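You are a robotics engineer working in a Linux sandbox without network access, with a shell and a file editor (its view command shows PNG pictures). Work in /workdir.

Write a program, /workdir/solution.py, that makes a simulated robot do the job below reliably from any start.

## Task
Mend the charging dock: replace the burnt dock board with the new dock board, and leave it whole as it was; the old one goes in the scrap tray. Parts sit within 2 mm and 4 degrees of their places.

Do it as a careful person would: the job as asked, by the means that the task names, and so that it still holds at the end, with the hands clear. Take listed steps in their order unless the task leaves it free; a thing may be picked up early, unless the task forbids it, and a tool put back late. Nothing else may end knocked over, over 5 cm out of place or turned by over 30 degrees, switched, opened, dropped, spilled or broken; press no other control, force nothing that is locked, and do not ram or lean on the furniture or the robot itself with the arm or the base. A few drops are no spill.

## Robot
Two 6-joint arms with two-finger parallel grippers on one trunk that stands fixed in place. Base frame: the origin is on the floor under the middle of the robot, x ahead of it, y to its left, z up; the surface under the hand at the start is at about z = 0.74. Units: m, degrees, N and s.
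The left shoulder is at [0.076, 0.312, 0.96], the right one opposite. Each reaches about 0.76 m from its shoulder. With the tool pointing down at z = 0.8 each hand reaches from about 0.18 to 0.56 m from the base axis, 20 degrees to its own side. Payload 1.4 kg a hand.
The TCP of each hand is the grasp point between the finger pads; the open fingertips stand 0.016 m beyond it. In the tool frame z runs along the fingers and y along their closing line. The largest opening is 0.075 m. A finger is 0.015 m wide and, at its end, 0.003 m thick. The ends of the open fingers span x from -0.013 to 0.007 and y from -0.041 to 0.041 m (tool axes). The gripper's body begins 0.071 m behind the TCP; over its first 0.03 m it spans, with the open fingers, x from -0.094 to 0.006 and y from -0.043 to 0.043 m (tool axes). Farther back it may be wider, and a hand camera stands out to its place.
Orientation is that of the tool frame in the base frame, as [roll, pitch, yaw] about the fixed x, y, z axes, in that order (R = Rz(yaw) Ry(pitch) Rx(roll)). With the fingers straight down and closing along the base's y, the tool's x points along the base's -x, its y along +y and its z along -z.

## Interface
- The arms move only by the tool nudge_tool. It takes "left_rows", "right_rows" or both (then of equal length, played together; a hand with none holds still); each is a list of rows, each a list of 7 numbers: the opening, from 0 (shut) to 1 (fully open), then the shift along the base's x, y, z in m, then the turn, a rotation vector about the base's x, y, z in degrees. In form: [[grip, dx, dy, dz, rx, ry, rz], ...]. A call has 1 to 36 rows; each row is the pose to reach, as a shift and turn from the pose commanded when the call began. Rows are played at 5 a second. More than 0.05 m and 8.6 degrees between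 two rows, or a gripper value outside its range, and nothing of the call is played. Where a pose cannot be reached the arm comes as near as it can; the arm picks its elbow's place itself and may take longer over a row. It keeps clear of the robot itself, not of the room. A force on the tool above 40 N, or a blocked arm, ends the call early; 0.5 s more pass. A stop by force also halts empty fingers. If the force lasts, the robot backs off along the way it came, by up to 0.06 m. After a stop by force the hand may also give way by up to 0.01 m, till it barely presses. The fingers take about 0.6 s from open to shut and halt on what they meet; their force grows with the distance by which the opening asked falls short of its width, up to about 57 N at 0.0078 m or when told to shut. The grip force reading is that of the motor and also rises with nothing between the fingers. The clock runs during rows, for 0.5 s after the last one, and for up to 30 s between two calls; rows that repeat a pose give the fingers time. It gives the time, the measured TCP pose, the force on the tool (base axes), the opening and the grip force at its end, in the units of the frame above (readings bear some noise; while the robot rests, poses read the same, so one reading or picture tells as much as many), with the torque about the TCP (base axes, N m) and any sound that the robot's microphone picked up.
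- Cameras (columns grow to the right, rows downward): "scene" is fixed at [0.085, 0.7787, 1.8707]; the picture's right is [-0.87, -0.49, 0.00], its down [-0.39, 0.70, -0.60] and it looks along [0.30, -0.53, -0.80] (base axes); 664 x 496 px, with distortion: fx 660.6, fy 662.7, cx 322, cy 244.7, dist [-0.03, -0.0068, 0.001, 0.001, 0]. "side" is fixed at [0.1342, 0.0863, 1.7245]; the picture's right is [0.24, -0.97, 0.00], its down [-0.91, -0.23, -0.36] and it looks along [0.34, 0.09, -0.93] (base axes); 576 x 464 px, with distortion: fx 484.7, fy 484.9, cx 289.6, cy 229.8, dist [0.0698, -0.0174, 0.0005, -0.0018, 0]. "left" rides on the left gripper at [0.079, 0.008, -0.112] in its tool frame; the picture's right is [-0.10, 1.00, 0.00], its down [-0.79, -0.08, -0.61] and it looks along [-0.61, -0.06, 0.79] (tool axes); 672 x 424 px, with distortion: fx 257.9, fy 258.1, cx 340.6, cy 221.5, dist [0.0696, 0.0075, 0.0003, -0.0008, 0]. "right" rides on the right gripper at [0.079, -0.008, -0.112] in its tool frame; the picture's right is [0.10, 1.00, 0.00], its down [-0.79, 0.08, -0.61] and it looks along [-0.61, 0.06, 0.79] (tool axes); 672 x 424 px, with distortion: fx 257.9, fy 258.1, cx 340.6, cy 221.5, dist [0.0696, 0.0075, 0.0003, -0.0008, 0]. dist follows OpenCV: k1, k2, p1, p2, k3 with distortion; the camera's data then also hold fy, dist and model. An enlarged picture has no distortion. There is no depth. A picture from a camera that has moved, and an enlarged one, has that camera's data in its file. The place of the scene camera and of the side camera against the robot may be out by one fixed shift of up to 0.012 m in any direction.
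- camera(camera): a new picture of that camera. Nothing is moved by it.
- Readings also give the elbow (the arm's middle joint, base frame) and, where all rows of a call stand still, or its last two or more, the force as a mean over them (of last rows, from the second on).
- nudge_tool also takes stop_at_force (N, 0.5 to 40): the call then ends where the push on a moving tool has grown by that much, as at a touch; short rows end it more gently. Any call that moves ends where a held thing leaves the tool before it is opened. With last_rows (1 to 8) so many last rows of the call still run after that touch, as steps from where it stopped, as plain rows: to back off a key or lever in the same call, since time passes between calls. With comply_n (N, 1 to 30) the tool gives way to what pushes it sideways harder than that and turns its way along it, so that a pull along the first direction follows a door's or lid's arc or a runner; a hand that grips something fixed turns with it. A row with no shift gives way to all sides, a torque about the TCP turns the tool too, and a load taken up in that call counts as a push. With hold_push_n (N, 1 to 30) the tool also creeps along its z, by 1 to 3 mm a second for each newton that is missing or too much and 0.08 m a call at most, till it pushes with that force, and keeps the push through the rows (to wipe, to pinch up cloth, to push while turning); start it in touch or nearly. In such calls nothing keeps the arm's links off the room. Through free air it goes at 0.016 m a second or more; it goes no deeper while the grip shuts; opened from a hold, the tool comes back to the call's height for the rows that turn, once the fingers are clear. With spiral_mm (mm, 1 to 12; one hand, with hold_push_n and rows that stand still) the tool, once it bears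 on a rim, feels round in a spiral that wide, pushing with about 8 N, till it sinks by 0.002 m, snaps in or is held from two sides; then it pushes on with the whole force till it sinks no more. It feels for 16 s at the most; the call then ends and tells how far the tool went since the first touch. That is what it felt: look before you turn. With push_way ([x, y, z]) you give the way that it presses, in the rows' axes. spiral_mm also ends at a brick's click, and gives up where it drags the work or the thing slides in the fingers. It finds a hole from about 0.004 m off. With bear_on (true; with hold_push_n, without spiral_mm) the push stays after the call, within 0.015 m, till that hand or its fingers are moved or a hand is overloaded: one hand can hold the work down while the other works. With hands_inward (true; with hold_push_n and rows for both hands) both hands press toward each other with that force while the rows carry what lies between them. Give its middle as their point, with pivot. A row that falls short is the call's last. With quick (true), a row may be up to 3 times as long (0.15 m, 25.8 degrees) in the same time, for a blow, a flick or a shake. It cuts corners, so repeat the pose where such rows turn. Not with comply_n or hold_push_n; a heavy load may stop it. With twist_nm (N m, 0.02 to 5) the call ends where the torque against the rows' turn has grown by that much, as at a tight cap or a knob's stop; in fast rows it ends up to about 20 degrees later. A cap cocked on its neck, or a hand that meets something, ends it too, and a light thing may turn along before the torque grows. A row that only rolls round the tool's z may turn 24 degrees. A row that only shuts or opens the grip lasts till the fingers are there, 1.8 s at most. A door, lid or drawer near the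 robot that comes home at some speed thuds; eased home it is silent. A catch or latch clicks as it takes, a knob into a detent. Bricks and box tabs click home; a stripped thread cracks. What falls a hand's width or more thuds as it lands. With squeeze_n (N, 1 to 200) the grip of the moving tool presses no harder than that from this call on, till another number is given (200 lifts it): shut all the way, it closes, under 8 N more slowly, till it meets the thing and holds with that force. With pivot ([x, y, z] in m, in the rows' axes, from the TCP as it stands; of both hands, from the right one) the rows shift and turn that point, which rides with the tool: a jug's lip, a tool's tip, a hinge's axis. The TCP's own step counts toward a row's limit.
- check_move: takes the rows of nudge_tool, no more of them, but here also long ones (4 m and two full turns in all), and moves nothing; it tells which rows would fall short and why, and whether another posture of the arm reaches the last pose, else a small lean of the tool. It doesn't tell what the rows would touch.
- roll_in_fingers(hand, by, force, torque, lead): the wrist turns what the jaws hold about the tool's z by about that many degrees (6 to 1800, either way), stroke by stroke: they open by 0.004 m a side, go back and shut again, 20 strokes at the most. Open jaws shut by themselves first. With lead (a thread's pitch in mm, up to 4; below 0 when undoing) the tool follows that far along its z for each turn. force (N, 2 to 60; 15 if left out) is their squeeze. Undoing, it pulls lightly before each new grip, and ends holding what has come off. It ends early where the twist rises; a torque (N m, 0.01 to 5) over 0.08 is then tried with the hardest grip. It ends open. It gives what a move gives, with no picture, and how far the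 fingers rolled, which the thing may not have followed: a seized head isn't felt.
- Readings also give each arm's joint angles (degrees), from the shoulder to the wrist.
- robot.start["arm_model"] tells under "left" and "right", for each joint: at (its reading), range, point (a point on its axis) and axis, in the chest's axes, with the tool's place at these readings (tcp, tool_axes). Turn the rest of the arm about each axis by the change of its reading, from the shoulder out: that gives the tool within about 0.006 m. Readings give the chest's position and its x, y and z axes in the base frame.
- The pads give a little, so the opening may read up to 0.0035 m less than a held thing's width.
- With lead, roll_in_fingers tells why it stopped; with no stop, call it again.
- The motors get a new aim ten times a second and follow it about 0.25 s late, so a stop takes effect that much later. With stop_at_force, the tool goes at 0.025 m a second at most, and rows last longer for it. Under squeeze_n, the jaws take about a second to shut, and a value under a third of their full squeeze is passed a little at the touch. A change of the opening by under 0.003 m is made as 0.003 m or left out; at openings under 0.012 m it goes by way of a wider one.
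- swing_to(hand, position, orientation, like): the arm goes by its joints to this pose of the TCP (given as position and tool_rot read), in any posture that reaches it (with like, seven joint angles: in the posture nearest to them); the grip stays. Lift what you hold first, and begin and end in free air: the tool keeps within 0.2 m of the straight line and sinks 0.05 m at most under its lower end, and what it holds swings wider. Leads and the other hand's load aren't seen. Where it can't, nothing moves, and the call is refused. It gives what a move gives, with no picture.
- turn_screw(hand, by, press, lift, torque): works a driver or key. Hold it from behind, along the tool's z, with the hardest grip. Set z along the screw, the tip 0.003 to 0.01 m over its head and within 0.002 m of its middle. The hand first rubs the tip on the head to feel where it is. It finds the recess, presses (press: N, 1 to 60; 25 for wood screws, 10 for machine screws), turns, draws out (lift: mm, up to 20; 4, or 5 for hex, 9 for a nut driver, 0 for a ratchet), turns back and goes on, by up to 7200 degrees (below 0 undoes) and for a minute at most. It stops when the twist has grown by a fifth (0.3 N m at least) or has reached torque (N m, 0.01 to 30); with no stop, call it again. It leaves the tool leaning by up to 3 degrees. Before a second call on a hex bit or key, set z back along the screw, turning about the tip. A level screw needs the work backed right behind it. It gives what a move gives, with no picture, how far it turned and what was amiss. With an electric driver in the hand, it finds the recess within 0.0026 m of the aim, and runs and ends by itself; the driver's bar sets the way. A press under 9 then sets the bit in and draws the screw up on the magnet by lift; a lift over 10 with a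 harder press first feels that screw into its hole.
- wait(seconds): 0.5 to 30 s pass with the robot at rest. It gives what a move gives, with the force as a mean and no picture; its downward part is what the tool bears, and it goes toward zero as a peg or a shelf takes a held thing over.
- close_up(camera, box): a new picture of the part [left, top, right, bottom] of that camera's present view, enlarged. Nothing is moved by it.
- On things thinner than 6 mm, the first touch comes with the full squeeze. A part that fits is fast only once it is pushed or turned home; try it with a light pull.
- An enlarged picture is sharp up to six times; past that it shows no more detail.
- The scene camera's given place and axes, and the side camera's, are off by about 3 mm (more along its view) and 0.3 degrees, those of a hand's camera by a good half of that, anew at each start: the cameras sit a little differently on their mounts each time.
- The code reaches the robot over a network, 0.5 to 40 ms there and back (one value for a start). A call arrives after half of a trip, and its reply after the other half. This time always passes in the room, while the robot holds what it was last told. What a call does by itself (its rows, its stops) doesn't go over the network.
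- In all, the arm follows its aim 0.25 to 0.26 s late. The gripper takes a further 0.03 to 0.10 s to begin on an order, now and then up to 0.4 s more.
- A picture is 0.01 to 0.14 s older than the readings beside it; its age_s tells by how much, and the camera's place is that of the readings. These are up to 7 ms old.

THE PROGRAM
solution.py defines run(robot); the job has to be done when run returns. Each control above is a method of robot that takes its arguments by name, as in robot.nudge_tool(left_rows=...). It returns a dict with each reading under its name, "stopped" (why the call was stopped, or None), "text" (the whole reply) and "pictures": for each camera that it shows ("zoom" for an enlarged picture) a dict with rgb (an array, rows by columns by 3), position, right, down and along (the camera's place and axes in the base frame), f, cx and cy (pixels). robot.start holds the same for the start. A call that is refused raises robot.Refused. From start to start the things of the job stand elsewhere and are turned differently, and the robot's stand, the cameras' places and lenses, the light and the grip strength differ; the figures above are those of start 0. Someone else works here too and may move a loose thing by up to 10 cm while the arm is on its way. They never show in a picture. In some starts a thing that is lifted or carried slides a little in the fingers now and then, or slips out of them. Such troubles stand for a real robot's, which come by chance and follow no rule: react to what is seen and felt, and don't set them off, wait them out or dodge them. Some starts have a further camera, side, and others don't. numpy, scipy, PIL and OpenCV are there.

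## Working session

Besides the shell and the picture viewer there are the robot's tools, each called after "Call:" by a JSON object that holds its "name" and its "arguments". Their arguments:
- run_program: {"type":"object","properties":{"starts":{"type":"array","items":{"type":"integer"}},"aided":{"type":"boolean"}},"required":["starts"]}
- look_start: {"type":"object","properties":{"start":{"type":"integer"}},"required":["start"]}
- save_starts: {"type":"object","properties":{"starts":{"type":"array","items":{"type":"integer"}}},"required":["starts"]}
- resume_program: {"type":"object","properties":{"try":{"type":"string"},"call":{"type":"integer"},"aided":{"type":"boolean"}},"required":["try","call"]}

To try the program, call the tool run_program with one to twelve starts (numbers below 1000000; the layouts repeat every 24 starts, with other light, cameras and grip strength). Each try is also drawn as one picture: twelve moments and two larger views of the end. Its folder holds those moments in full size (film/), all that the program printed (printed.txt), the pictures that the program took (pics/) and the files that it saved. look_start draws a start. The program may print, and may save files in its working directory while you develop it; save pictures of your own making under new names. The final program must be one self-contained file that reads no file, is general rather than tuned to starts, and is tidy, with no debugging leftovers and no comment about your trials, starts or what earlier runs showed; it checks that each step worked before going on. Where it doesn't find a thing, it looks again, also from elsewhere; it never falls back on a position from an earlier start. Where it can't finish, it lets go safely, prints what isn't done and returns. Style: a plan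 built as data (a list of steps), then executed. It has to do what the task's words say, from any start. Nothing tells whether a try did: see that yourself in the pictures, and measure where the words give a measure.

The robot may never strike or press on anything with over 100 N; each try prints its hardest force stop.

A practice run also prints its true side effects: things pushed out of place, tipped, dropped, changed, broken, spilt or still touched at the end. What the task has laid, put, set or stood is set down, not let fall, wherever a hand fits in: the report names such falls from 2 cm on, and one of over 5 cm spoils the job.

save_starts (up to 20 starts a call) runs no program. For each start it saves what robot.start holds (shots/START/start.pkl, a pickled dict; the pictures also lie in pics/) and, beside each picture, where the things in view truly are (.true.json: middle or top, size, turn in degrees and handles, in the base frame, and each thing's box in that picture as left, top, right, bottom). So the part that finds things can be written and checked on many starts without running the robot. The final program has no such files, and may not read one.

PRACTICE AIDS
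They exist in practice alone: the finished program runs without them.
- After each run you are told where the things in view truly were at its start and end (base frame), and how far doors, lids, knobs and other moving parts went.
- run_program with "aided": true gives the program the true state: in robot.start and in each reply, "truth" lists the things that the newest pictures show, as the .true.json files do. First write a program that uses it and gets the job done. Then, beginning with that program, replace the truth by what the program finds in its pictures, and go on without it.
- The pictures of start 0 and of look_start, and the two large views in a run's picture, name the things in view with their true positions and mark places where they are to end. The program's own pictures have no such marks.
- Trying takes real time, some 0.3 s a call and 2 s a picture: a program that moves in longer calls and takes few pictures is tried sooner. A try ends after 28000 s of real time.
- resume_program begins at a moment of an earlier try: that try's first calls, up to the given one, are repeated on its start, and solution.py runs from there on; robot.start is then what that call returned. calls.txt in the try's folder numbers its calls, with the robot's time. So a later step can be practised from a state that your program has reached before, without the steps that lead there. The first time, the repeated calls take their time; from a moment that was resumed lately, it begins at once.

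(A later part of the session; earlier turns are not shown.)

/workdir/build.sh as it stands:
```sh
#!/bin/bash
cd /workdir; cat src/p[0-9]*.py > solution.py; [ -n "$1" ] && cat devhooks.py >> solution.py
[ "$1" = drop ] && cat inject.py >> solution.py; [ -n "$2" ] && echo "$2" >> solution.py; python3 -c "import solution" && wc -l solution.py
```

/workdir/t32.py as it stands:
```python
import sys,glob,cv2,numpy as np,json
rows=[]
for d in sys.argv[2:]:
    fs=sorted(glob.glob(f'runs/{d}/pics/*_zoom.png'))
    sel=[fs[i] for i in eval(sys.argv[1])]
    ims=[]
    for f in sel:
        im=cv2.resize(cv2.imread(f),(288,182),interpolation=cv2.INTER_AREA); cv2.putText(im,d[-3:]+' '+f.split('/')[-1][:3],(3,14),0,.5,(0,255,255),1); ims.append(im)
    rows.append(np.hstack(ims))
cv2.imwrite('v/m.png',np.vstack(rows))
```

Call:
{"name": "run_program", "arguments": {"starts": [252,253,254,255,256,257,258,259,260,261,262,263]}}

```text
start 252: the program ran to its end; ended at 495 s after 400 calls; force stops 0; side effects: none; picture: runs/037_start252/film.png
truly, at the start (base frame, m): dock base middle [0.44, -0.001, 0.75], turned -72.0 degrees; new dock board middle [0.597, 0.339, 0.758], turned 130.0 degrees; dock cover middle [0.44, -0.001, 0.781], turned -72.0 degrees; burnt dock board middle [0.44, -0.001, 0.759], turned -72.0 degrees; dock scrap top [0.525, -0.22, 0.744], turned -93.0 degrees; rubber stamp middle [0.325, 0.05, 0.779], turned -86.0 degrees; scrap tray middle [0.525, -0.22, 0.754], turned -93.0 degrees; board rest middle [0.53, 0.315, 0.747], turned -101.0 degrees; leaflet middle [0.726, -0.083, 0.873], turned -91.0 degrees
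truly, at the end (base frame, m): dock base middle [0.441, 0.0, 0.75], turned -73.0 degrees; new dock board middle [0.441, 0.0, 0.759], turned -73.0 degrees; steel weight middle [0.441, 0.0, 0.755], turned -73.0 degrees; dock cover middle [0.441, 0.0, 0.781], turned -73.0 degrees; burnt dock board middle [0.529, -0.221, 0.758], turned 132.0 degrees; dock scrap top [0.525, -0.22, 0.744], turned -93.0 degrees; scrap tray middle [0.525, -0.22, 0.754], turned -93.0 degrees; rubber stamp middle [0.325, 0.05, 0.779], turned -86.0 degrees; board rest middle [0.53, 0.315, 0.747], turned -101.0 degrees
The dock is mended, and the burnt board lies in the scrap tray.

start 253: the program ran to its end; ended at 500 s after 390 calls; force stops 0; side effects: none; picture: runs/037_start253/film.png
truly, at the start (base frame, m): dock base middle [0.441, 0.189, 0.75], turned -84.0 degrees; new dock board middle [0.494, 0.071, 0.754], turned -127.0 degrees; dock cover middle [0.441, 0.189, 0.781], turned -84.0 degrees; burnt dock board middle [0.441, 0.189, 0.759], turned -84.0 degrees; dock scrap top [0.525, -0.12, 0.744], turned -93.0 degrees; rubber stamp middle [0.325, 0.15, 0.779], turned -86.0 degrees; board rest middle [0.505, 0.37, 0.747], turned -86.0 degrees; scrap tray middle [0.525, -0.12, 0.754], turned -93.0 degrees
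truly, at the end (base frame, m): dock base middle [0.439, 0.175, 0.75], turned -88.0 degrees; new dock board middle [0.439, 0.175, 0.759], turned -88.0 degrees; steel weight middle [0.439, 0.175, 0.755], turned -88.0 degrees; dock cover middle [0.439, 0.175, 0.781], turned -88.0 degrees; burnt dock board middle [0.527, -0.128, 0.758], turned 116.0 degrees; dock scrap top [0.525, -0.12, 0.744], turned -93.0 degrees; rubber stamp middle [0.325, 0.15, 0.779], turned -86.0 degrees; board rest middle [0.505, 0.37, 0.747], turned -86.0 degrees; scrap tray middle [0.525, -0.12, 0.754], turned -93.0 degrees
The dock is mended, and the burnt board lies in the scrap tray.

start 254: the program ran to its end; ended at 434 s after 362 calls; force stops 0; side effects: none; picture: runs/037_start254/film.png
truly, at the start (base frame, m): dock base middle [0.489, -0.047, 0.75], turned -91.0 degrees; new dock board middle [0.557, 0.166, 0.754], turned 66.0 degrees; dock cover middle [0.489, -0.047, 0.781], turned -91.0 degrees; burnt dock board middle [0.489, -0.047, 0.759], turned -91.0 degrees; dock scrap top [0.525, -0.22, 0.744], turned -93.0 degrees; rubber stamp middle [0.325, 0.05, 0.779], turned -86.0 degrees; scrap tray middle [0.525, -0.22, 0.754], turned -93.0 degrees; board rest middle [0.505, 0.27, 0.747], turned -86.0 degrees
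truly, at the end (base frame, m): dock base middle [0.493, -0.054, 0.75], turned -91.0 degrees; new dock board middle [0.493, -0.054, 0.759], turned -91.0 degrees; dock cover middle [0.493, -0.054, 0.781], turned -91.0 degrees; burnt dock board middle [0.524, -0.217, 0.758], turned 101.0 degrees; dock scrap top [0.525, -0.22, 0.744], turned -93.0 degrees; board rest middle [0.505, 0.27, 0.747], turned -86.0 degrees; rubber stamp middle [0.325, 0.05, 0.779], turned -86.0 degrees; scrap tray middle [0.525, -0.22, 0.754], turned -93.0 degrees
The dock is mended, and the burnt board lies in the scrap tray.

start 255: the program ran to its end; ended at 448 s after 394 calls; force stops 0; side effects: none; picture: runs/037_start255/film.png
truly, at the start (base frame, m): dock base middle [0.467, 0.058, 0.75], turned -88.0 degrees; new dock board middle [0.501, 0.261, 0.757], turned 173.0 degrees; dock cover middle [0.467, 0.058, 0.781], turned -88.0 degrees; burnt dock board middle [0.467, 0.058, 0.759], turned -88.0 degrees; dock scrap top [0.525, -0.22, 0.744], turned -93.0 degrees; rubber stamp middle [0.325, 0.05, 0.779], turned -86.0 degrees; board rest middle [0.563, 0.203, 0.747], turned -92.0 degrees; scrap tray middle [0.525, -0.22, 0.754], turned -93.0 degrees
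truly, at the end (base frame, m): dock base middle [0.467, 0.051, 0.75], turned -87.0 degrees; new dock board middle [0.467, 0.051, 0.759], turned -87.0 degrees; dock cover middle [0.467, 0.051, 0.781], turned -87.0 degrees; burnt dock board middle [0.525, -0.221, 0.758], turned -79.0 degrees; dock scrap top [0.525, -0.22, 0.744], turned -93.0 degrees; rubber stamp middle [0.325, 0.05, 0.779], turned -86.0 degrees; scrap tray middle [0.525, -0.22, 0.754], turned -93.0 degrees; board rest middle [0.563, 0.203, 0.747], turned -92.0 degrees
While trying to pull the cover off: the right hand has no free way
The dock is mended, and the burnt board lies in the scrap tray.

start 256: the program ran to its end; ended at 468 s after 385 calls; force stops 0; side effects: none; picture: runs/037_start256/film.png
truly, at the start (base frame, m): dock base middle [0.439, 0.038, 0.75], turned -103.0 degrees; new dock board middle [0.578, 0.104, 0.754], turned 17.0 degrees; dock cover middle [0.439, 0.038, 0.781], turned -103.0 degrees; burnt dock board middle [0.439, 0.038, 0.759], turned -103.0 degrees; dock scrap top [0.525, -0.27, 0.744], turned -93.0 degrees; rubber stamp middle [0.325, 0.0, 0.779], turned -86.0 degrees; board rest middle [0.505, 0.22, 0.747], turned -86.0 degrees; scrap tray middle [0.525, -0.27, 0.754], turned -93.0 degrees
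truly, at the end (base frame, m): dock base middle [0.438, 0.033, 0.75], turned -101.0 degrees; new dock board middle [0.438, 0.033, 0.759], turned -101.0 degrees; dock cover middle [0.438, 0.033, 0.781], turned -101.0 degrees; burnt dock board middle [0.525, -0.269, 0.758], turned 102.0 degrees; dock scrap top [0.525, -0.27, 0.744], turned -93.0 degrees; board rest middle [0.505, 0.22, 0.747], turned -86.0 degrees; scrap tray middle [0.525, -0.27, 0.754], turned -93.0 degrees; rubber stamp middle [0.325, 0.0, 0.779], turned -86.0 degrees
While trying to set the weight aside: a move was stopped (stopped in row 1 (left hand): the held thing left the tool; the commanded pose is now the measured one)
The dock is mended, and the burnt board lies in the scrap tray.

start 257: the program ran to its end; ended at 434 s after 358 calls; force stops 0; side effects: none; picture: runs/037_start257/film.png
truly, at the start (base frame, m): dock base middle [0.424, 0.064, 0.75], turned -100.0 degrees; new dock board middle [0.345, 0.33, 0.758], turned 59.0 degrees; dock cover middle [0.424, 0.064, 0.781], turned -100.0 degrees; burnt dock board middle [0.424, 0.064, 0.759], turned -100.0 degrees; dock scrap top [0.525, -0.17, 0.744], turned -93.0 degrees; rubber stamp middle [0.325, 0.1, 0.779], turned -86.0 degrees; board rest middle [0.382, 0.291, 0.747], turned -124.0 degrees; scrap tray middle [0.525, -0.17, 0.754], turned -93.0 degrees; leaflet middle [0.73, 0.015, 0.873], turned -102.0 degrees
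truly, at the end (base frame, m): dock base middle [0.412, 0.05, 0.75], turned -101.0 degrees; new dock board middle [0.412, 0.05, 0.759], turned -101.0 degrees; steel weight middle [0.412, 0.05, 0.755], turned -101.0 degrees; dock cover middle [0.412, 0.05, 0.781], turned -101.0 degrees; burnt dock board middle [0.525, -0.174, 0.758], turned -139.0 degrees; dock scrap top [0.525, -0.17, 0.744], turned -93.0 degrees; board rest middle [0.383, 0.291, 0.747], turned -125.0 degrees; rubber stamp middle [0.325, 0.1, 0.779], turned -86.0 degrees; scrap tray middle [0.525, -0.17, 0.754], turned -93.0 degrees
The dock is mended, and the burnt board lies in the scrap tray.

start 258: the program ran to its end; ended at 472 s after 371 calls; force stops 0; side effects: none; picture: runs/037_start258/film.png
truly, at the start (base frame, m): dock base middle [0.478, 0.03, 0.75], turned -64.0 degrees; new dock board middle [0.632, 0.266, 0.754], turned 105.0 degrees; dock cover middle [0.478, 0.03, 0.781], turned -64.0 degrees; burnt dock board middle [0.478, 0.03, 0.759], turned -64.0 degrees; dock scrap top [0.575, -0.17, 0.744], turned -93.0 degrees; rubber stamp middle [0.375, 0.1, 0.779], turned -86.0 degrees; board rest middle [0.555, 0.32, 0.747], turned -86.0 degrees; scrap tray middle [0.575, -0.17, 0.754], turned -93.0 degrees
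truly, at the end (base frame, m): dock base middle [0.471, 0.018, 0.75], turned -66.0 degrees; new dock board middle [0.471, 0.018, 0.759], turned -66.0 degrees; dock cover middle [0.471, 0.018, 0.781], turned -66.0 degrees; burnt dock board middle [0.576, -0.174, 0.758], turned -94.0 degrees; dock scrap top [0.575, -0.17, 0.744], turned -93.0 degrees; rubber stamp middle [0.375, 0.1, 0.779], turned -86.0 degrees; board rest middle [0.555, 0.32, 0.747], turned -86.0 degrees; scrap tray middle [0.575, -0.17, 0.754], turned -93.0 degrees
The dock is mended, and the burnt board lies in the scrap tray.

start 259: the program ran to its end; ended at 428 s after 368 calls; force stops 0; side effects: none; picture: runs/037_start259/film.png
truly, at the start (base frame, m): dock base middle [0.455, 0.043, 0.75], turned -80.0 degrees; new dock board middle [0.478, 0.274, 0.758], turned 68.0 degrees; dock cover middle [0.455, 0.043, 0.781], turned -80.0 degrees; burnt dock board middle [0.455, 0.043, 0.759], turned -80.0 degrees; dock scrap top [0.525, -0.27, 0.744], turned -93.0 degrees; rubber stamp middle [0.325, 0.0, 0.779], turned -86.0 degrees; board rest middle [0.44, 0.227, 0.747], turned -50.0 degrees; scrap tray middle [0.525, -0.27, 0.754], turned -93.0 degrees
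truly, at the end (base frame, m): dock base middle [0.459, 0.048, 0.75], turned -78.0 degrees; new dock board middle [0.459, 0.049, 0.759], turned -78.0 degrees; steel weight middle [0.459, 0.049, 0.755], turned -78.0 degrees; dock cover middle [0.459, 0.048, 0.781], turned -78.0 degrees; burnt dock board middle [0.525, -0.268, 0.758], turned 87.0 degrees; dock scrap top [0.525, -0.27, 0.744], turned -93.0 degrees; board rest middle [0.44, 0.227, 0.747], turned -50.0 degrees; scrap tray middle [0.525, -0.27, 0.754], turned -93.0 degrees; rubber stamp middle [0.325, 0.0, 0.779], turned -86.0 degrees
The dock is mended, and the burnt board lies in the scrap tray.

start 260: the program ran to its end; ended at 435 s after 360 calls; force stops 0; side effects: none; picture: runs/037_start260/film.png
truly, at the start (base frame, m): dock base middle [0.443, 0.237, 0.75], turned -114.0 degrees; new dock board middle [0.496, 0.068, 0.754], turned -20.0 degrees; dock cover middle [0.443, 0.237, 0.781], turned -114.0 degrees; burnt dock board middle [0.443, 0.237, 0.759], turned -114.0 degrees; dock scrap top [0.525, -0.12, 0.744], turned -93.0 degrees; rubber stamp middle [0.325, 0.15, 0.779], turned -86.0 degrees; board rest middle [0.505, 0.37, 0.747], turned -86.0 degrees; scrap tray middle [0.525, -0.12, 0.754], turned -93.0 degrees
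truly, at the end (base frame, m): dock base middle [0.445, 0.232, 0.75], turned -116.0 degrees; new dock board middle [0.445, 0.231, 0.759], turned -116.0 degrees; steel weight middle [0.445, 0.232, 0.755], turned -116.0 degrees; dock cover middle [0.445, 0.232, 0.781], turned -116.0 degrees; burnt dock board middle [0.525, -0.121, 0.758], turned 102.0 degrees; dock scrap top [0.525, -0.12, 0.744], turned -93.0 degrees; rubber stamp middle [0.325, 0.15, 0.779], turned -86.0 degrees; board rest middle [0.505, 0.37, 0.747], turned -86.0 degrees; scrap tray middle [0.525, -0.12, 0.754], turned -93.0 degrees
The dock is mended, and the burnt board lies in the scrap tray.

start 261: the program ran to its end; ended at 556 s after 453 calls; force stops 0; side effects: none; picture: runs/037_start261/film.png
truly, at the start (base frame, m): dock base middle [0.493, -0.085, 0.75], turned -74.0 degrees; new dock board middle [0.488, 0.132, 0.754], turned 85.0 degrees; dock cover middle [0.493, -0.085, 0.781], turned -74.0 degrees; burnt dock board middle [0.493, -0.085, 0.759], turned -74.0 degrees; dock scrap top [0.575, -0.32, 0.744], turned -93.0 degrees; rubber stamp middle [0.375, -0.05, 0.779], turned -86.0 degrees; scrap tray middle [0.575, -0.32, 0.754], turned -93.0 degrees; board rest middle [0.555, 0.17, 0.747], turned -86.0 degrees
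truly, at the end (base frame, m): dock base middle [0.494, -0.084, 0.75], turned -76.0 degrees; new dock board middle [0.494, -0.084, 0.759], turned -76.0 degrees; steel weight middle [0.494, -0.085, 0.755], turned -76.0 degrees; dock cover middle [0.494, -0.084, 0.781], turned -76.0 degrees; burnt dock board middle [0.578, -0.322, 0.758], turned -78.0 degrees; dock scrap top [0.575, -0.32, 0.744], turned -93.0 degrees; rubber stamp middle [0.375, -0.05, 0.779], turned -86.0 degrees; scrap tray middle [0.575, -0.32, 0.754], turned -93.0 degrees; board rest middle [0.555, 0.17, 0.747], turned -86.0 degrees
The dock is mended, and the burnt board lies in the scrap tray.

start 262: the program ran to its end; ended at 502 s after 397 calls; force stops 0; side effects: none; picture: runs/037_start262/film.png
truly, at the start (base frame, m): dock base middle [0.481, 0.092, 0.75], turned -132.0 degrees; new dock board middle [0.574, -0.036, 0.754], turned -157.0 degrees; dock cover middle [0.481, 0.092, 0.781], turned -132.0 degrees; burnt dock board middle [0.481, 0.092, 0.759], turned -132.0 degrees; dock scrap top [0.575, -0.22, 0.744], turned -93.0 degrees; rubber stamp middle [0.375, 0.05, 0.779], turned -86.0 degrees; scrap tray middle [0.575, -0.22, 0.754], turned -93.0 degrees; board rest middle [0.555, 0.27, 0.747], turned -86.0 degrees
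truly, at the end (base frame, m): dock base middle [0.484, 0.095, 0.75], turned -131.0 degrees; new dock board middle [0.484, 0.095, 0.759], turned -132.0 degrees; steel weight middle [0.484, 0.096, 0.755], turned -131.0 degrees; dock cover middle [0.484, 0.095, 0.781], turned -131.0 degrees; burnt dock board middle [0.575, -0.221, 0.758], turned -93.0 degrees; dock scrap top [0.575, -0.22, 0.744], turned -93.0 degrees; rubber stamp middle [0.375, 0.05, 0.779], turned -86.0 degrees; board rest middle [0.555, 0.27, 0.747], turned -86.0 degrees; scrap tray middle [0.575, -0.22, 0.754], turned -93.0 degrees
The dock is mended, and the burnt board lies in the scrap tray.

start 263: the program ran to its end; ended at 444 s after 374 calls; force stops 0; side effects: none; picture: runs/037_start263/film.png
truly, at the start (base frame, m): dock base middle [0.493, 0.144, 0.75], turned -102.0 degrees; new dock board middle [0.483, 0.391, 0.758], turned 42.0 degrees; dock cover middle [0.493, 0.144, 0.781], turned -102.0 degrees; burnt dock board middle [0.493, 0.144, 0.759], turned -102.0 degrees; dock scrap top [0.575, -0.17, 0.744], turned -93.0 degrees; rubber stamp middle [0.375, 0.1, 0.779], turned -86.0 degrees; board rest middle [0.52, 0.354, 0.747], turned -115.0 degrees; scrap tray middle [0.575, -0.17, 0.754], turned -93.0 degrees
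truly, at the end (base frame, m): dock base middle [0.487, 0.136, 0.75], turned -102.0 degrees; new dock board middle [0.488, 0.136, 0.759], turned -102.0 degrees; dock cover middle [0.487, 0.136, 0.781], turned -102.0 degrees; burnt dock board middle [0.575, -0.174, 0.758], turned -49.0 degrees; dock scrap top [0.575, -0.17, 0.744], turned -93.0 degrees; rubber stamp middle [0.375, 0.1, 0.779], turned -86.0 degrees; board rest middle [0.52, 0.354, 0.747], turned -116.0 degrees; scrap tray middle [0.575, -0.17, 0.754], turned -93.0 degrees
The dock is mended, and the burnt board lies in the scrap tray.
```

```bash
cd /workdir && python3 - <<'E'
import cv2,numpy as np,glob,re
def tile(f,t):
    im=cv2.resize(cv2.imread(f),(240,152),interpolation=cv2.INTER_AREA); cv2.putText(im,t,(3,14),0,.5,(0,255,255),1); return im
blank=np.zeros((152,240,3),np.uint8)
rows=[]
r=[]
for s in (254,255,256,258,263):
    f=sorted(glob.glob(f'runs/037_start{s}/pics/*_zoom.png'))[-24]; r.append(tile(f,f'{s} '+f.split('/')[-1][:3]))
rows.append(r+[blank]*2)
for d in ('034_start246','034_start249','037_start256','034_start243','037_start255'):
    calls=[l.split() for l in open(f'runs/{d}/calls.txt')]
    fs=[f for f in sorted(glob.glob(f'runs/{d}/pics/*.png')) if not f.split('/')[-1].startswith('000')]
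    pc=[i for i,c in enumerate(calls) if c[3] in ('camera','close_up')]
    assert len(pc)==len(fs),(len(pc),len(fs))
    for w in [i for i,c in enumerate(calls) if c[3]=='wait']:
        z=[(i,f) for i,f in zip(pc,fs) if 'zoom' in f]
        sel=[x for x in z if x[0]<w][-2:]+[x for x in z if x[0]>w][:5]
        rows.append([tile(f,f'{d[-3:]} c{i+1}'+(' before' if i<w else '')) for i,f in sel])
cv2.imwrite('v/m.png',np.vstack([np.hstack(r) for r in rows]))
E
```

```text
(no output)
```

View /workdir/v/m.png

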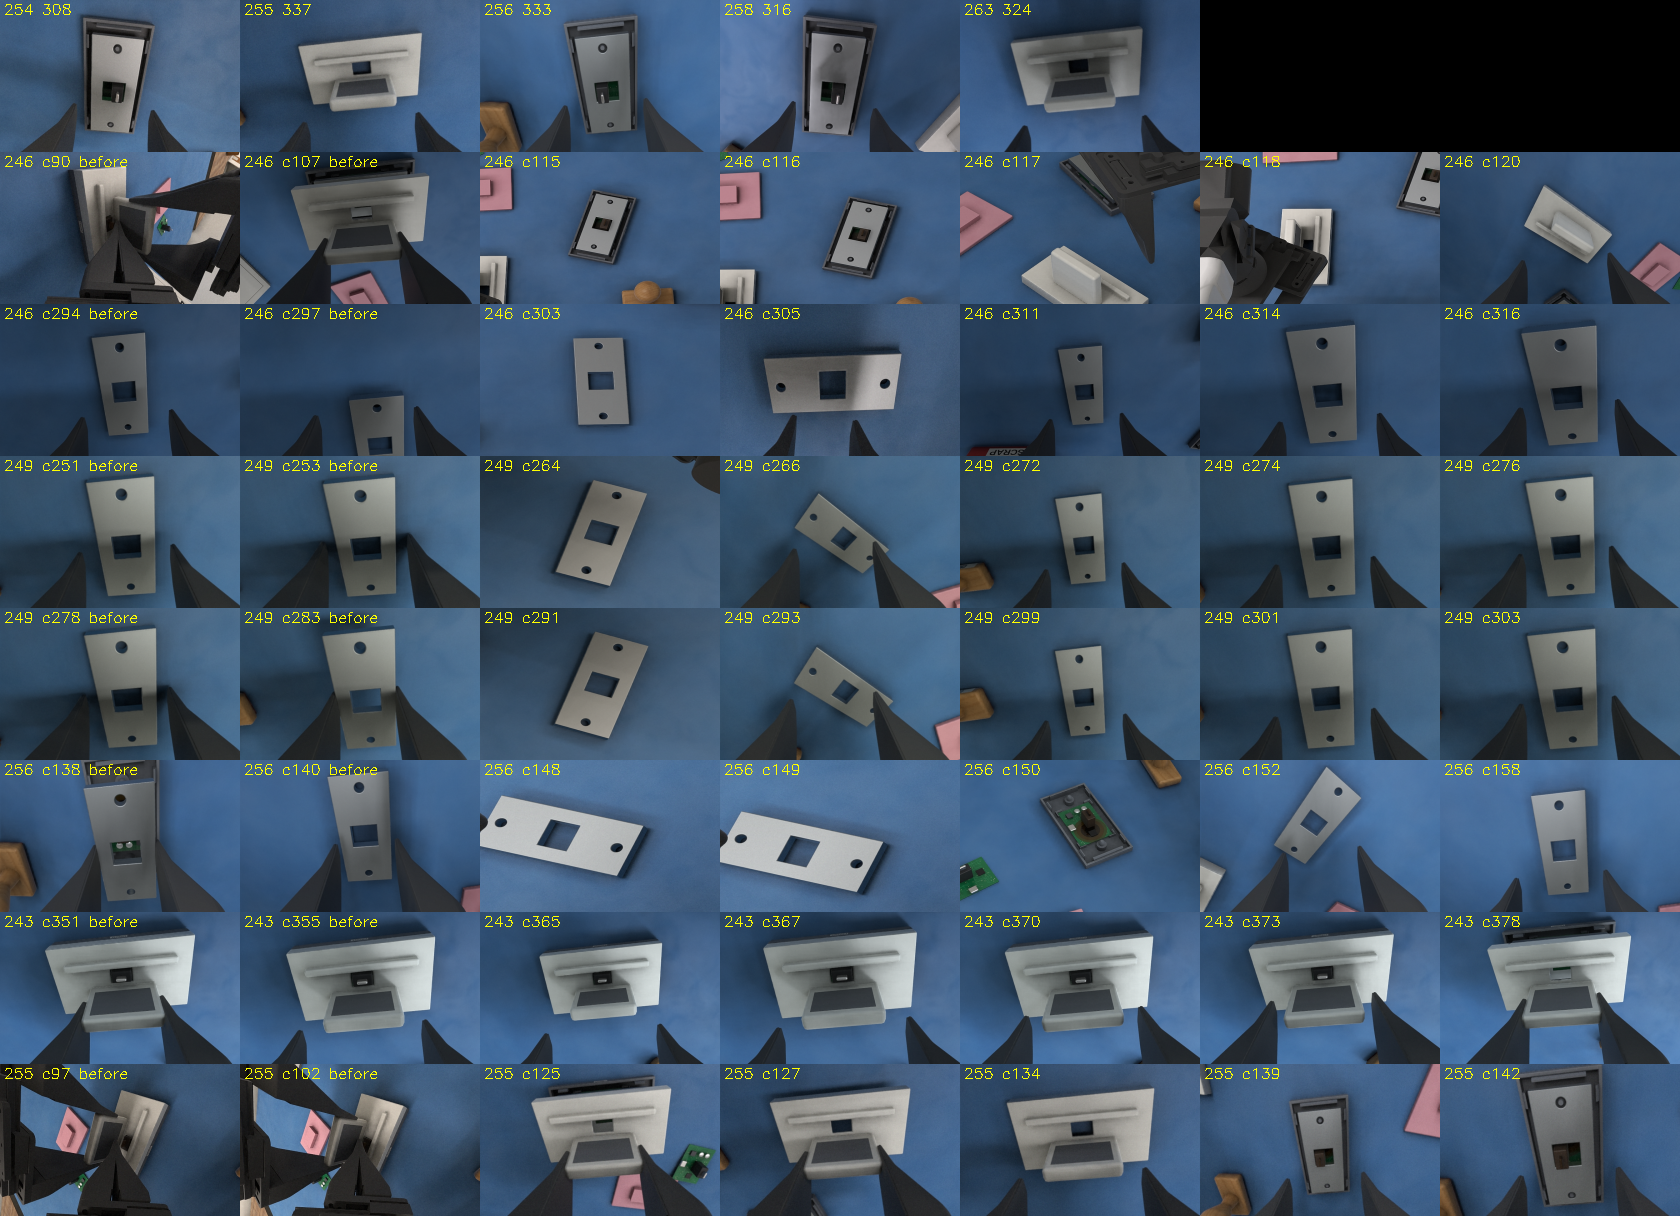

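```bash
cd /workdir && python3 t32.py "[-27,-26,-25]" 037_start255 037_start263; for d in runs/034_* runs/037_*; do [ -f $d/pics/000_side.png ] || echo "$d has no side camera"; done; echo checked
```

```text
checked
```

View /workdir/v/m.png

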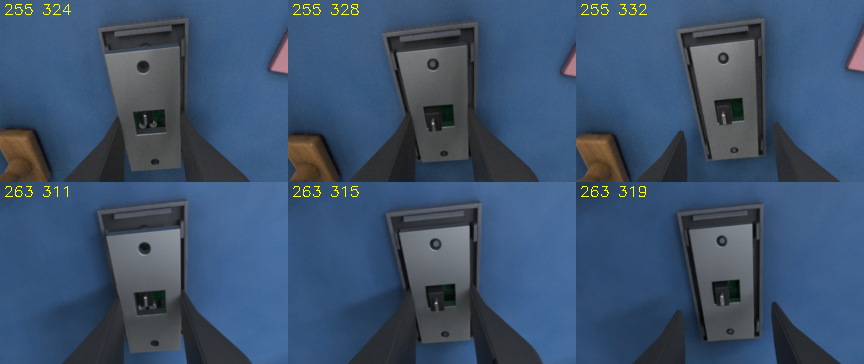

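```bash
cd /workdir && ./build.sh && cat noside.py >> solution.py && tail -5 solution.py
```

```text
2151 solution.py
            return
    print('The dock is mended, and the burnt board lies in the scrap tray.')
_run0 = run
def run(robot):
    robot.start['pictures'].pop('side', None); _run0(robot)
```

Call:
{"name": "run_program", "arguments": {"starts": [290,291,294,295,297,300,310,311]}}

```text
start 290: the program ran to its end; ended at 419 s after 343 calls; force stops 0; side effects: none; picture: runs/038_start290/film.png
truly, at the start (base frame, m): dock base middle [0.48, 0.028, 0.75], turned -97.0 degrees; new dock board middle [0.529, 0.163, 0.754], turned 31.0 degrees; dock cover middle [0.48, 0.028, 0.781], turned -97.0 degrees; burnt dock board middle [0.48, 0.028, 0.759], turned -97.0 degrees; dock scrap top [0.525, -0.22, 0.744], turned -93.0 degrees; rubber stamp middle [0.325, 0.05, 0.779], turned -86.0 degrees; board rest middle [0.505, 0.27, 0.747], turned -86.0 degrees; scrap tray middle [0.525, -0.22, 0.754], turned -93.0 degrees; leaflet middle [0.727, 0.097, 0.873], turned -83.0 degrees
truly, at the end (base frame, m): dock base middle [0.487, 0.035, 0.75], turned -97.0 degrees; new dock board middle [0.487, 0.035, 0.759], turned -97.0 degrees; steel weight middle [0.487, 0.035, 0.755], turned -97.0 degrees; dock cover middle [0.487, 0.035, 0.781], turned -97.0 degrees; burnt dock board middle [0.529, -0.222, 0.758], turned 13.0 degrees; dock scrap top [0.525, -0.22, 0.744], turned -93.0 degrees; board rest middle [0.505, 0.27, 0.747], turned -86.0 degrees; scrap tray middle [0.525, -0.22, 0.754], turned -93.0 degrees; rubber stamp middle [0.325, 0.05, 0.779], turned -86.0 degrees
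The dock is mended, and the burnt board lies in the scrap tray.

start 291: the program ran to its end; ended at 516 s after 389 calls; force stops 0; side effects: none; picture: runs/038_start291/film.png
truly, at the start (base frame, m): dock base middle [0.507, 0.103, 0.75], turned -67.0 degrees; new dock board middle [0.698, 0.303, 0.76], turned -25.0 degrees; dock cover middle [0.507, 0.103, 0.781], turned -67.0 degrees; burnt dock board middle [0.507, 0.103, 0.759], turned -67.0 degrees; dock scrap top [0.656, 0.066, 0.744], turned 130.0 degrees; rubber stamp middle [0.425, 0.1, 0.779], turned -86.0 degrees; board rest middle [0.657, 0.278, 0.747], turned -109.0 degrees
truly, at the end (base frame, m): dock base middle [0.51, 0.122, 0.75], turned -66.0 degrees; new dock board middle [0.509, 0.122, 0.759], turned -66.0 degrees; steel weight middle [0.509, 0.122, 0.755], turned -66.0 degrees; dock cover middle [0.51, 0.122, 0.781], turned -66.0 degrees; burnt dock board middle [0.664, 0.068, 0.758], turned -110.0 degrees; dock scrap top [0.656, 0.066, 0.744], turned 130.0 degrees; rubber stamp middle [0.425, 0.1, 0.779], turned -86.0 degrees
The dock is mended, and the burnt board lies in the scrap tray.

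start 294: the program ran to its end; ended at 574 s after 506 calls; force stops 0; side effects: none; picture: runs/038_start294/film.png
truly, at the start (base frame, m): dock base middle [0.518, 0.109, 0.75], turned -119.0 degrees; new dock board middle [0.634, 0.346, 0.754], turned 30.0 degrees; dock cover middle [0.518, 0.109, 0.781], turned -119.0 degrees; burnt dock board middle [0.518, 0.109, 0.759], turned -119.0 degrees; dock scrap top [0.575, -0.17, 0.744], turned -93.0 degrees; rubber stamp middle [0.375, 0.1, 0.779], turned -86.0 degrees; board rest middle [0.555, 0.32, 0.747], turned -86.0 degrees; scrap tray middle [0.575, -0.17, 0.754], turned -93.0 degrees
truly, at the end (base frame, m): dock base middle [0.521, 0.11, 0.75], turned -119.0 degrees; new dock board middle [0.521, 0.11, 0.759], turned -119.0 degrees; dock cover middle [0.521, 0.11, 0.781], turned -119.0 degrees; burnt dock board middle [0.574, -0.179, 0.758], turned -18.0 degrees; dock scrap top [0.575, -0.17, 0.744], turned -93.0 degrees; rubber stamp middle [0.375, 0.1, 0.779], turned -86.0 degrees; board rest middle [0.555, 0.32, 0.747], turned -86.0 degrees; scrap tray middle [0.575, -0.17, 0.754], turned -93.0 degrees
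While trying to seat the new board: the new board does not go into its seat
The dock is mended, and the burnt board lies in the scrap tray.

start 295: the program ran to its end; ended at 507 s after 404 calls; force stops 0; side effects: none; picture: runs/038_start295/film.png
truly, at the start (base frame, m): dock base middle [0.536, 0.18, 0.75], turned -55.0 degrees; new dock board middle [0.693, 0.332, 0.758], turned 83.0 degrees; dock cover middle [0.536, 0.18, 0.781], turned -55.0 degrees; burnt dock board middle [0.536, 0.18, 0.759], turned -55.0 degrees; dock scrap top [0.575, -0.17, 0.744], turned -93.0 degrees; rubber stamp middle [0.375, 0.1, 0.779], turned -86.0 degrees; scrap tray middle [0.575, -0.17, 0.754], turned -93.0 degrees; board rest middle [0.655, 0.273, 0.747], turned -96.0 degrees
truly, at the end (base frame, m): dock base middle [0.539, 0.188, 0.75], turned -56.0 degrees; new dock board middle [0.539, 0.188, 0.759], turned -56.0 degrees; dock cover middle [0.539, 0.188, 0.781], turned -56.0 degrees; burnt dock board middle [0.576, -0.169, 0.758], turned -62.0 degrees; dock scrap top [0.575, -0.17, 0.744], turned -93.0 degrees; rubber stamp middle [0.375, 0.1, 0.779], turned -86.0 degrees; scrap tray middle [0.575, -0.17, 0.754], turned -93.0 degrees
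While trying to seat the new board: the new board is not seen where it should be
The dock is mended, and the burnt board lies in the scrap tray.

start 297: the program ran to its end; ended at 458 s after 389 calls; force stops 0; side effects: none; picture: runs/038_start297/film.png
truly, at the start (base frame, m): dock base middle [0.567, 0.19, 0.75], turned -80.0 degrees; new dock board middle [0.502, 0.389, 0.759], turned 150.0 degrees; dock cover middle [0.567, 0.19, 0.781], turned -80.0 degrees; burnt dock board middle [0.567, 0.19, 0.759], turned -80.0 degrees; dock scrap top [0.525, -0.12, 0.744], turned -93.0 degrees; rubber stamp middle [0.325, 0.15, 0.779], turned -86.0 degrees; board rest middle [0.491, 0.337, 0.747], turned -114.0 degrees; scrap tray middle [0.525, -0.12, 0.754], turned -93.0 degrees
truly, at the end (base frame, m): dock base middle [0.571, 0.209, 0.75], turned -79.0 degrees; new dock board middle [0.57, 0.21, 0.759], turned -79.0 degrees; steel weight middle [0.571, 0.209, 0.755], turned -79.0 degrees; dock cover middle [0.571, 0.209, 0.781], turned -79.0 degrees; burnt dock board middle [0.526, -0.118, 0.758], turned 27.0 degrees; dock scrap top [0.525, -0.12, 0.744], turned -93.0 degrees; rubber stamp middle [0.325, 0.15, 0.779], turned -86.0 degrees; board rest middle [0.491, 0.337, 0.747], turned -114.0 degrees; scrap tray middle [0.525, -0.12, 0.754], turned -93.0 degrees
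While trying to put the burnt board in the scrap tray: the tray is not seen where it should be
The dock is mended, and the burnt board lies in the scrap tray.

start 300: the program ran to its end; ended at 483 s after 379 calls; force stops 0; side effects: none; picture: runs/038_start300/film.png
truly, at the start (base frame, m): dock base middle [0.44, -0.001, 0.75], turned -72.0 degrees; new dock board middle [0.597, 0.339, 0.758], turned 130.0 degrees; dock cover middle [0.44, -0.001, 0.781], turned -72.0 degrees; burnt dock board middle [0.44, -0.001, 0.759], turned -72.0 degrees; dock scrap top [0.525, -0.22, 0.744], turned -93.0 degrees; rubber stamp middle [0.325, 0.05, 0.779], turned -86.0 degrees; scrap tray middle [0.525, -0.22, 0.754], turned -93.0 degrees; board rest middle [0.53, 0.315, 0.747], turned -101.0 degrees
truly, at the end (base frame, m): dock base middle [0.442, 0.002, 0.75], turned -73.0 degrees; new dock board middle [0.443, 0.002, 0.759], turned -73.0 degrees; steel weight middle [0.442, 0.002, 0.755], turned -73.0 degrees; dock cover middle [0.442, 0.002, 0.781], turned -73.0 degrees; burnt dock board middle [0.532, -0.219, 0.758], turned -47.0 degrees; dock scrap top [0.525, -0.22, 0.744], turned -93.0 degrees; scrap tray middle [0.525, -0.22, 0.754], turned -93.0 degrees; rubber stamp middle [0.325, 0.05, 0.779], turned -86.0 degrees; board rest middle [0.53, 0.315, 0.747], turned -101.0 degrees
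The dock is mended, and the burnt board lies in the scrap tray.

start 310: the program ran to its end; ended at 540 s after 416 calls; force stops 0; side effects: none; picture: runs/038_start310/film.png
truly, at the start (base frame, m): dock base middle [0.481, 0.092, 0.75], turned -132.0 degrees; new dock board middle [0.574, -0.036, 0.754], turned -157.0 degrees; dock cover middle [0.481, 0.092, 0.781], turned -132.0 degrees; burnt dock board middle [0.481, 0.092, 0.759], turned -132.0 degrees; dock scrap top [0.575, -0.22, 0.744], turned -93.0 degrees; rubber stamp middle [0.375, 0.05, 0.779], turned -86.0 degrees; scrap tray middle [0.575, -0.22, 0.754], turned -93.0 degrees; board rest middle [0.555, 0.27, 0.747], turned -86.0 degrees
truly, at the end (base frame, m): dock base middle [0.484, 0.098, 0.75], turned -132.0 degrees; new dock board middle [0.484, 0.098, 0.759], turned -131.0 degrees; steel weight middle [0.484, 0.098, 0.755], turned -132.0 degrees; dock cover middle [0.484, 0.098, 0.781], turned -131.0 degrees; burnt dock board middle [0.574, -0.219, 0.758], turned -3.0 degrees; dock scrap top [0.575, -0.22, 0.744], turned -93.0 degrees; rubber stamp middle [0.375, 0.05, 0.779], turned -86.0 degrees; board rest middle [0.555, 0.27, 0.747], turned -86.0 degrees; scrap tray middle [0.575, -0.22, 0.754], turned -93.0 degrees
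While trying to seat the cover: a move was stopped (stopped in row 4 (left hand): the held thing left the tool; the commanded pose is now the measured one)
The dock is mended, and the burnt board lies in the scrap tray.

start 311: the program ran to its end; ended at 476 s after 408 calls; force stops 0; side effects: none; picture: runs/038_start311/film.png
truly, at the start (base frame, m): dock base middle [0.493, 0.145, 0.75], turned -102.0 degrees; new dock board middle [0.483, 0.391, 0.758], turned 42.0 degrees; dock cover middle [0.493, 0.145, 0.781], turned -102.0 degrees; burnt dock board middle [0.493, 0.145, 0.759], turned -102.0 degrees; dock scrap top [0.575, -0.17, 0.744], turned -93.0 degrees; rubber stamp middle [0.375, 0.1, 0.779], turned -86.0 degrees; board rest middle [0.52, 0.354, 0.747], turned -115.0 degrees; scrap tray middle [0.575, -0.17, 0.754], turned -93.0 degrees
truly, at the end (base frame, m): dock base middle [0.491, 0.133, 0.75], turned -102.0 degrees; new dock board middle [0.491, 0.133, 0.759], turned -102.0 degrees; dock cover middle [0.491, 0.133, 0.781], turned -102.0 degrees; burnt dock board middle [0.573, -0.167, 0.758], turned -139.0 degrees; dock scrap top [0.575, -0.17, 0.744], turned -93.0 degrees; rubber stamp middle [0.375, 0.1, 0.779], turned -86.0 degrees; board rest middle [0.52, 0.354, 0.747], turned -115.0 degrees; scrap tray middle [0.575, -0.17, 0.754], turned -93.0 degrees
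The dock is mended, and the burnt board lies in the scrap tray.
```

```bash
cd /workdir && ./build.sh && md5sum solution.py && python3 - <<'E'
import cv2,numpy as np,glob,re
def tile(f,t):
    im=cv2.resize(cv2.imread(f),(280,177),interpolation=cv2.INTER_AREA); cv2.putText(im,t,(3,14),0,.5,(0,255,255),1); return im
r=[]
for s in (294,295,311):
    for i in (-25,-24):
        f=sorted(glob.glob(f'runs/038_start{s}/pics/*_zoom.png'))[i]; r.append(tile(f,f'{s} '+f.split('/')[-1][:3]))
d='038_start294'
calls=[l.split() for l in open(f'runs/{d}/calls.txt')]
fs=[f for f in sorted(glob.glob(f'runs/{d}/pics/*.png')) if not f.split('/')[-1].startswith('000')]
pc=[i for i,c in enumerate(calls) if c[3] in ('camera','close_up')]
w=[i for i,c in enumerate(calls) if c[3]=='wait'][0]
z=[(i,f) for i,f in zip(pc,fs) if 'zoom' in f]
sel=[x for x in z if x[0]<w][-11:]+[x for x in z if x[0]>w][:7]
r+=[tile(f,f'294 c{i+1}'+(' before' if i<w else '')) for i,f in sel]
cv2.imwrite('v/m.png',np.vstack([np.hstack(r[i:i+6]) for i in range(0,24,6)]))
E
```

```text
2151 solution.py
7ec0a0cbeeeb03df43fe968e6b4de9f4  solution.py
```

View /workdir/v/m.png

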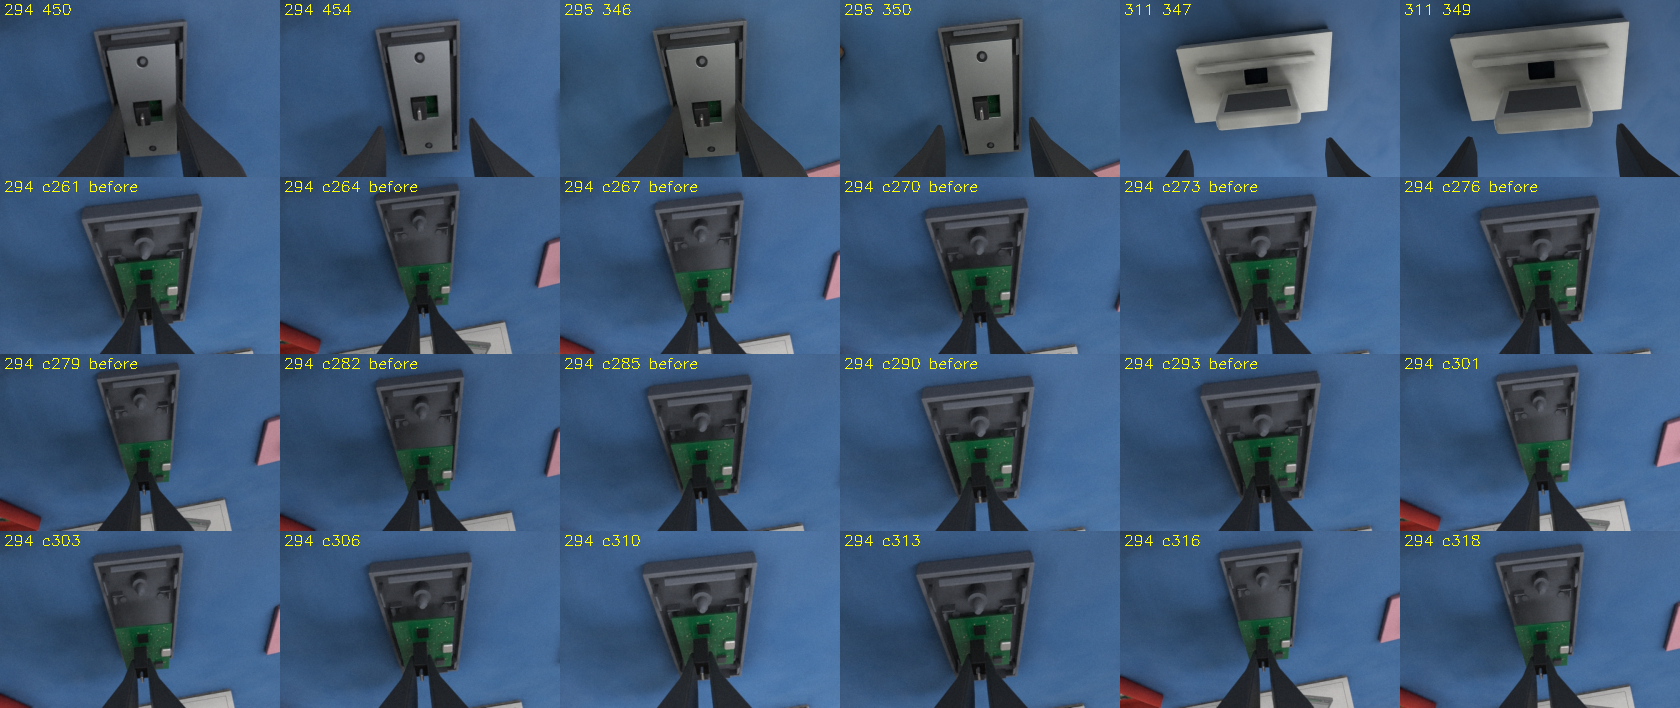

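```bash
cd /workdir && python3 t32.py "[-28,-27,-26]" 038_start311 && md5sum solution.py /tmp/solution_034.py
```

```text
7ec0a0cbeeeb03df43fe968e6b4de9f4  solution.py
7ec0a0cbeeeb03df43fe968e6b4de9f4  /tmp/solution_034.py
```

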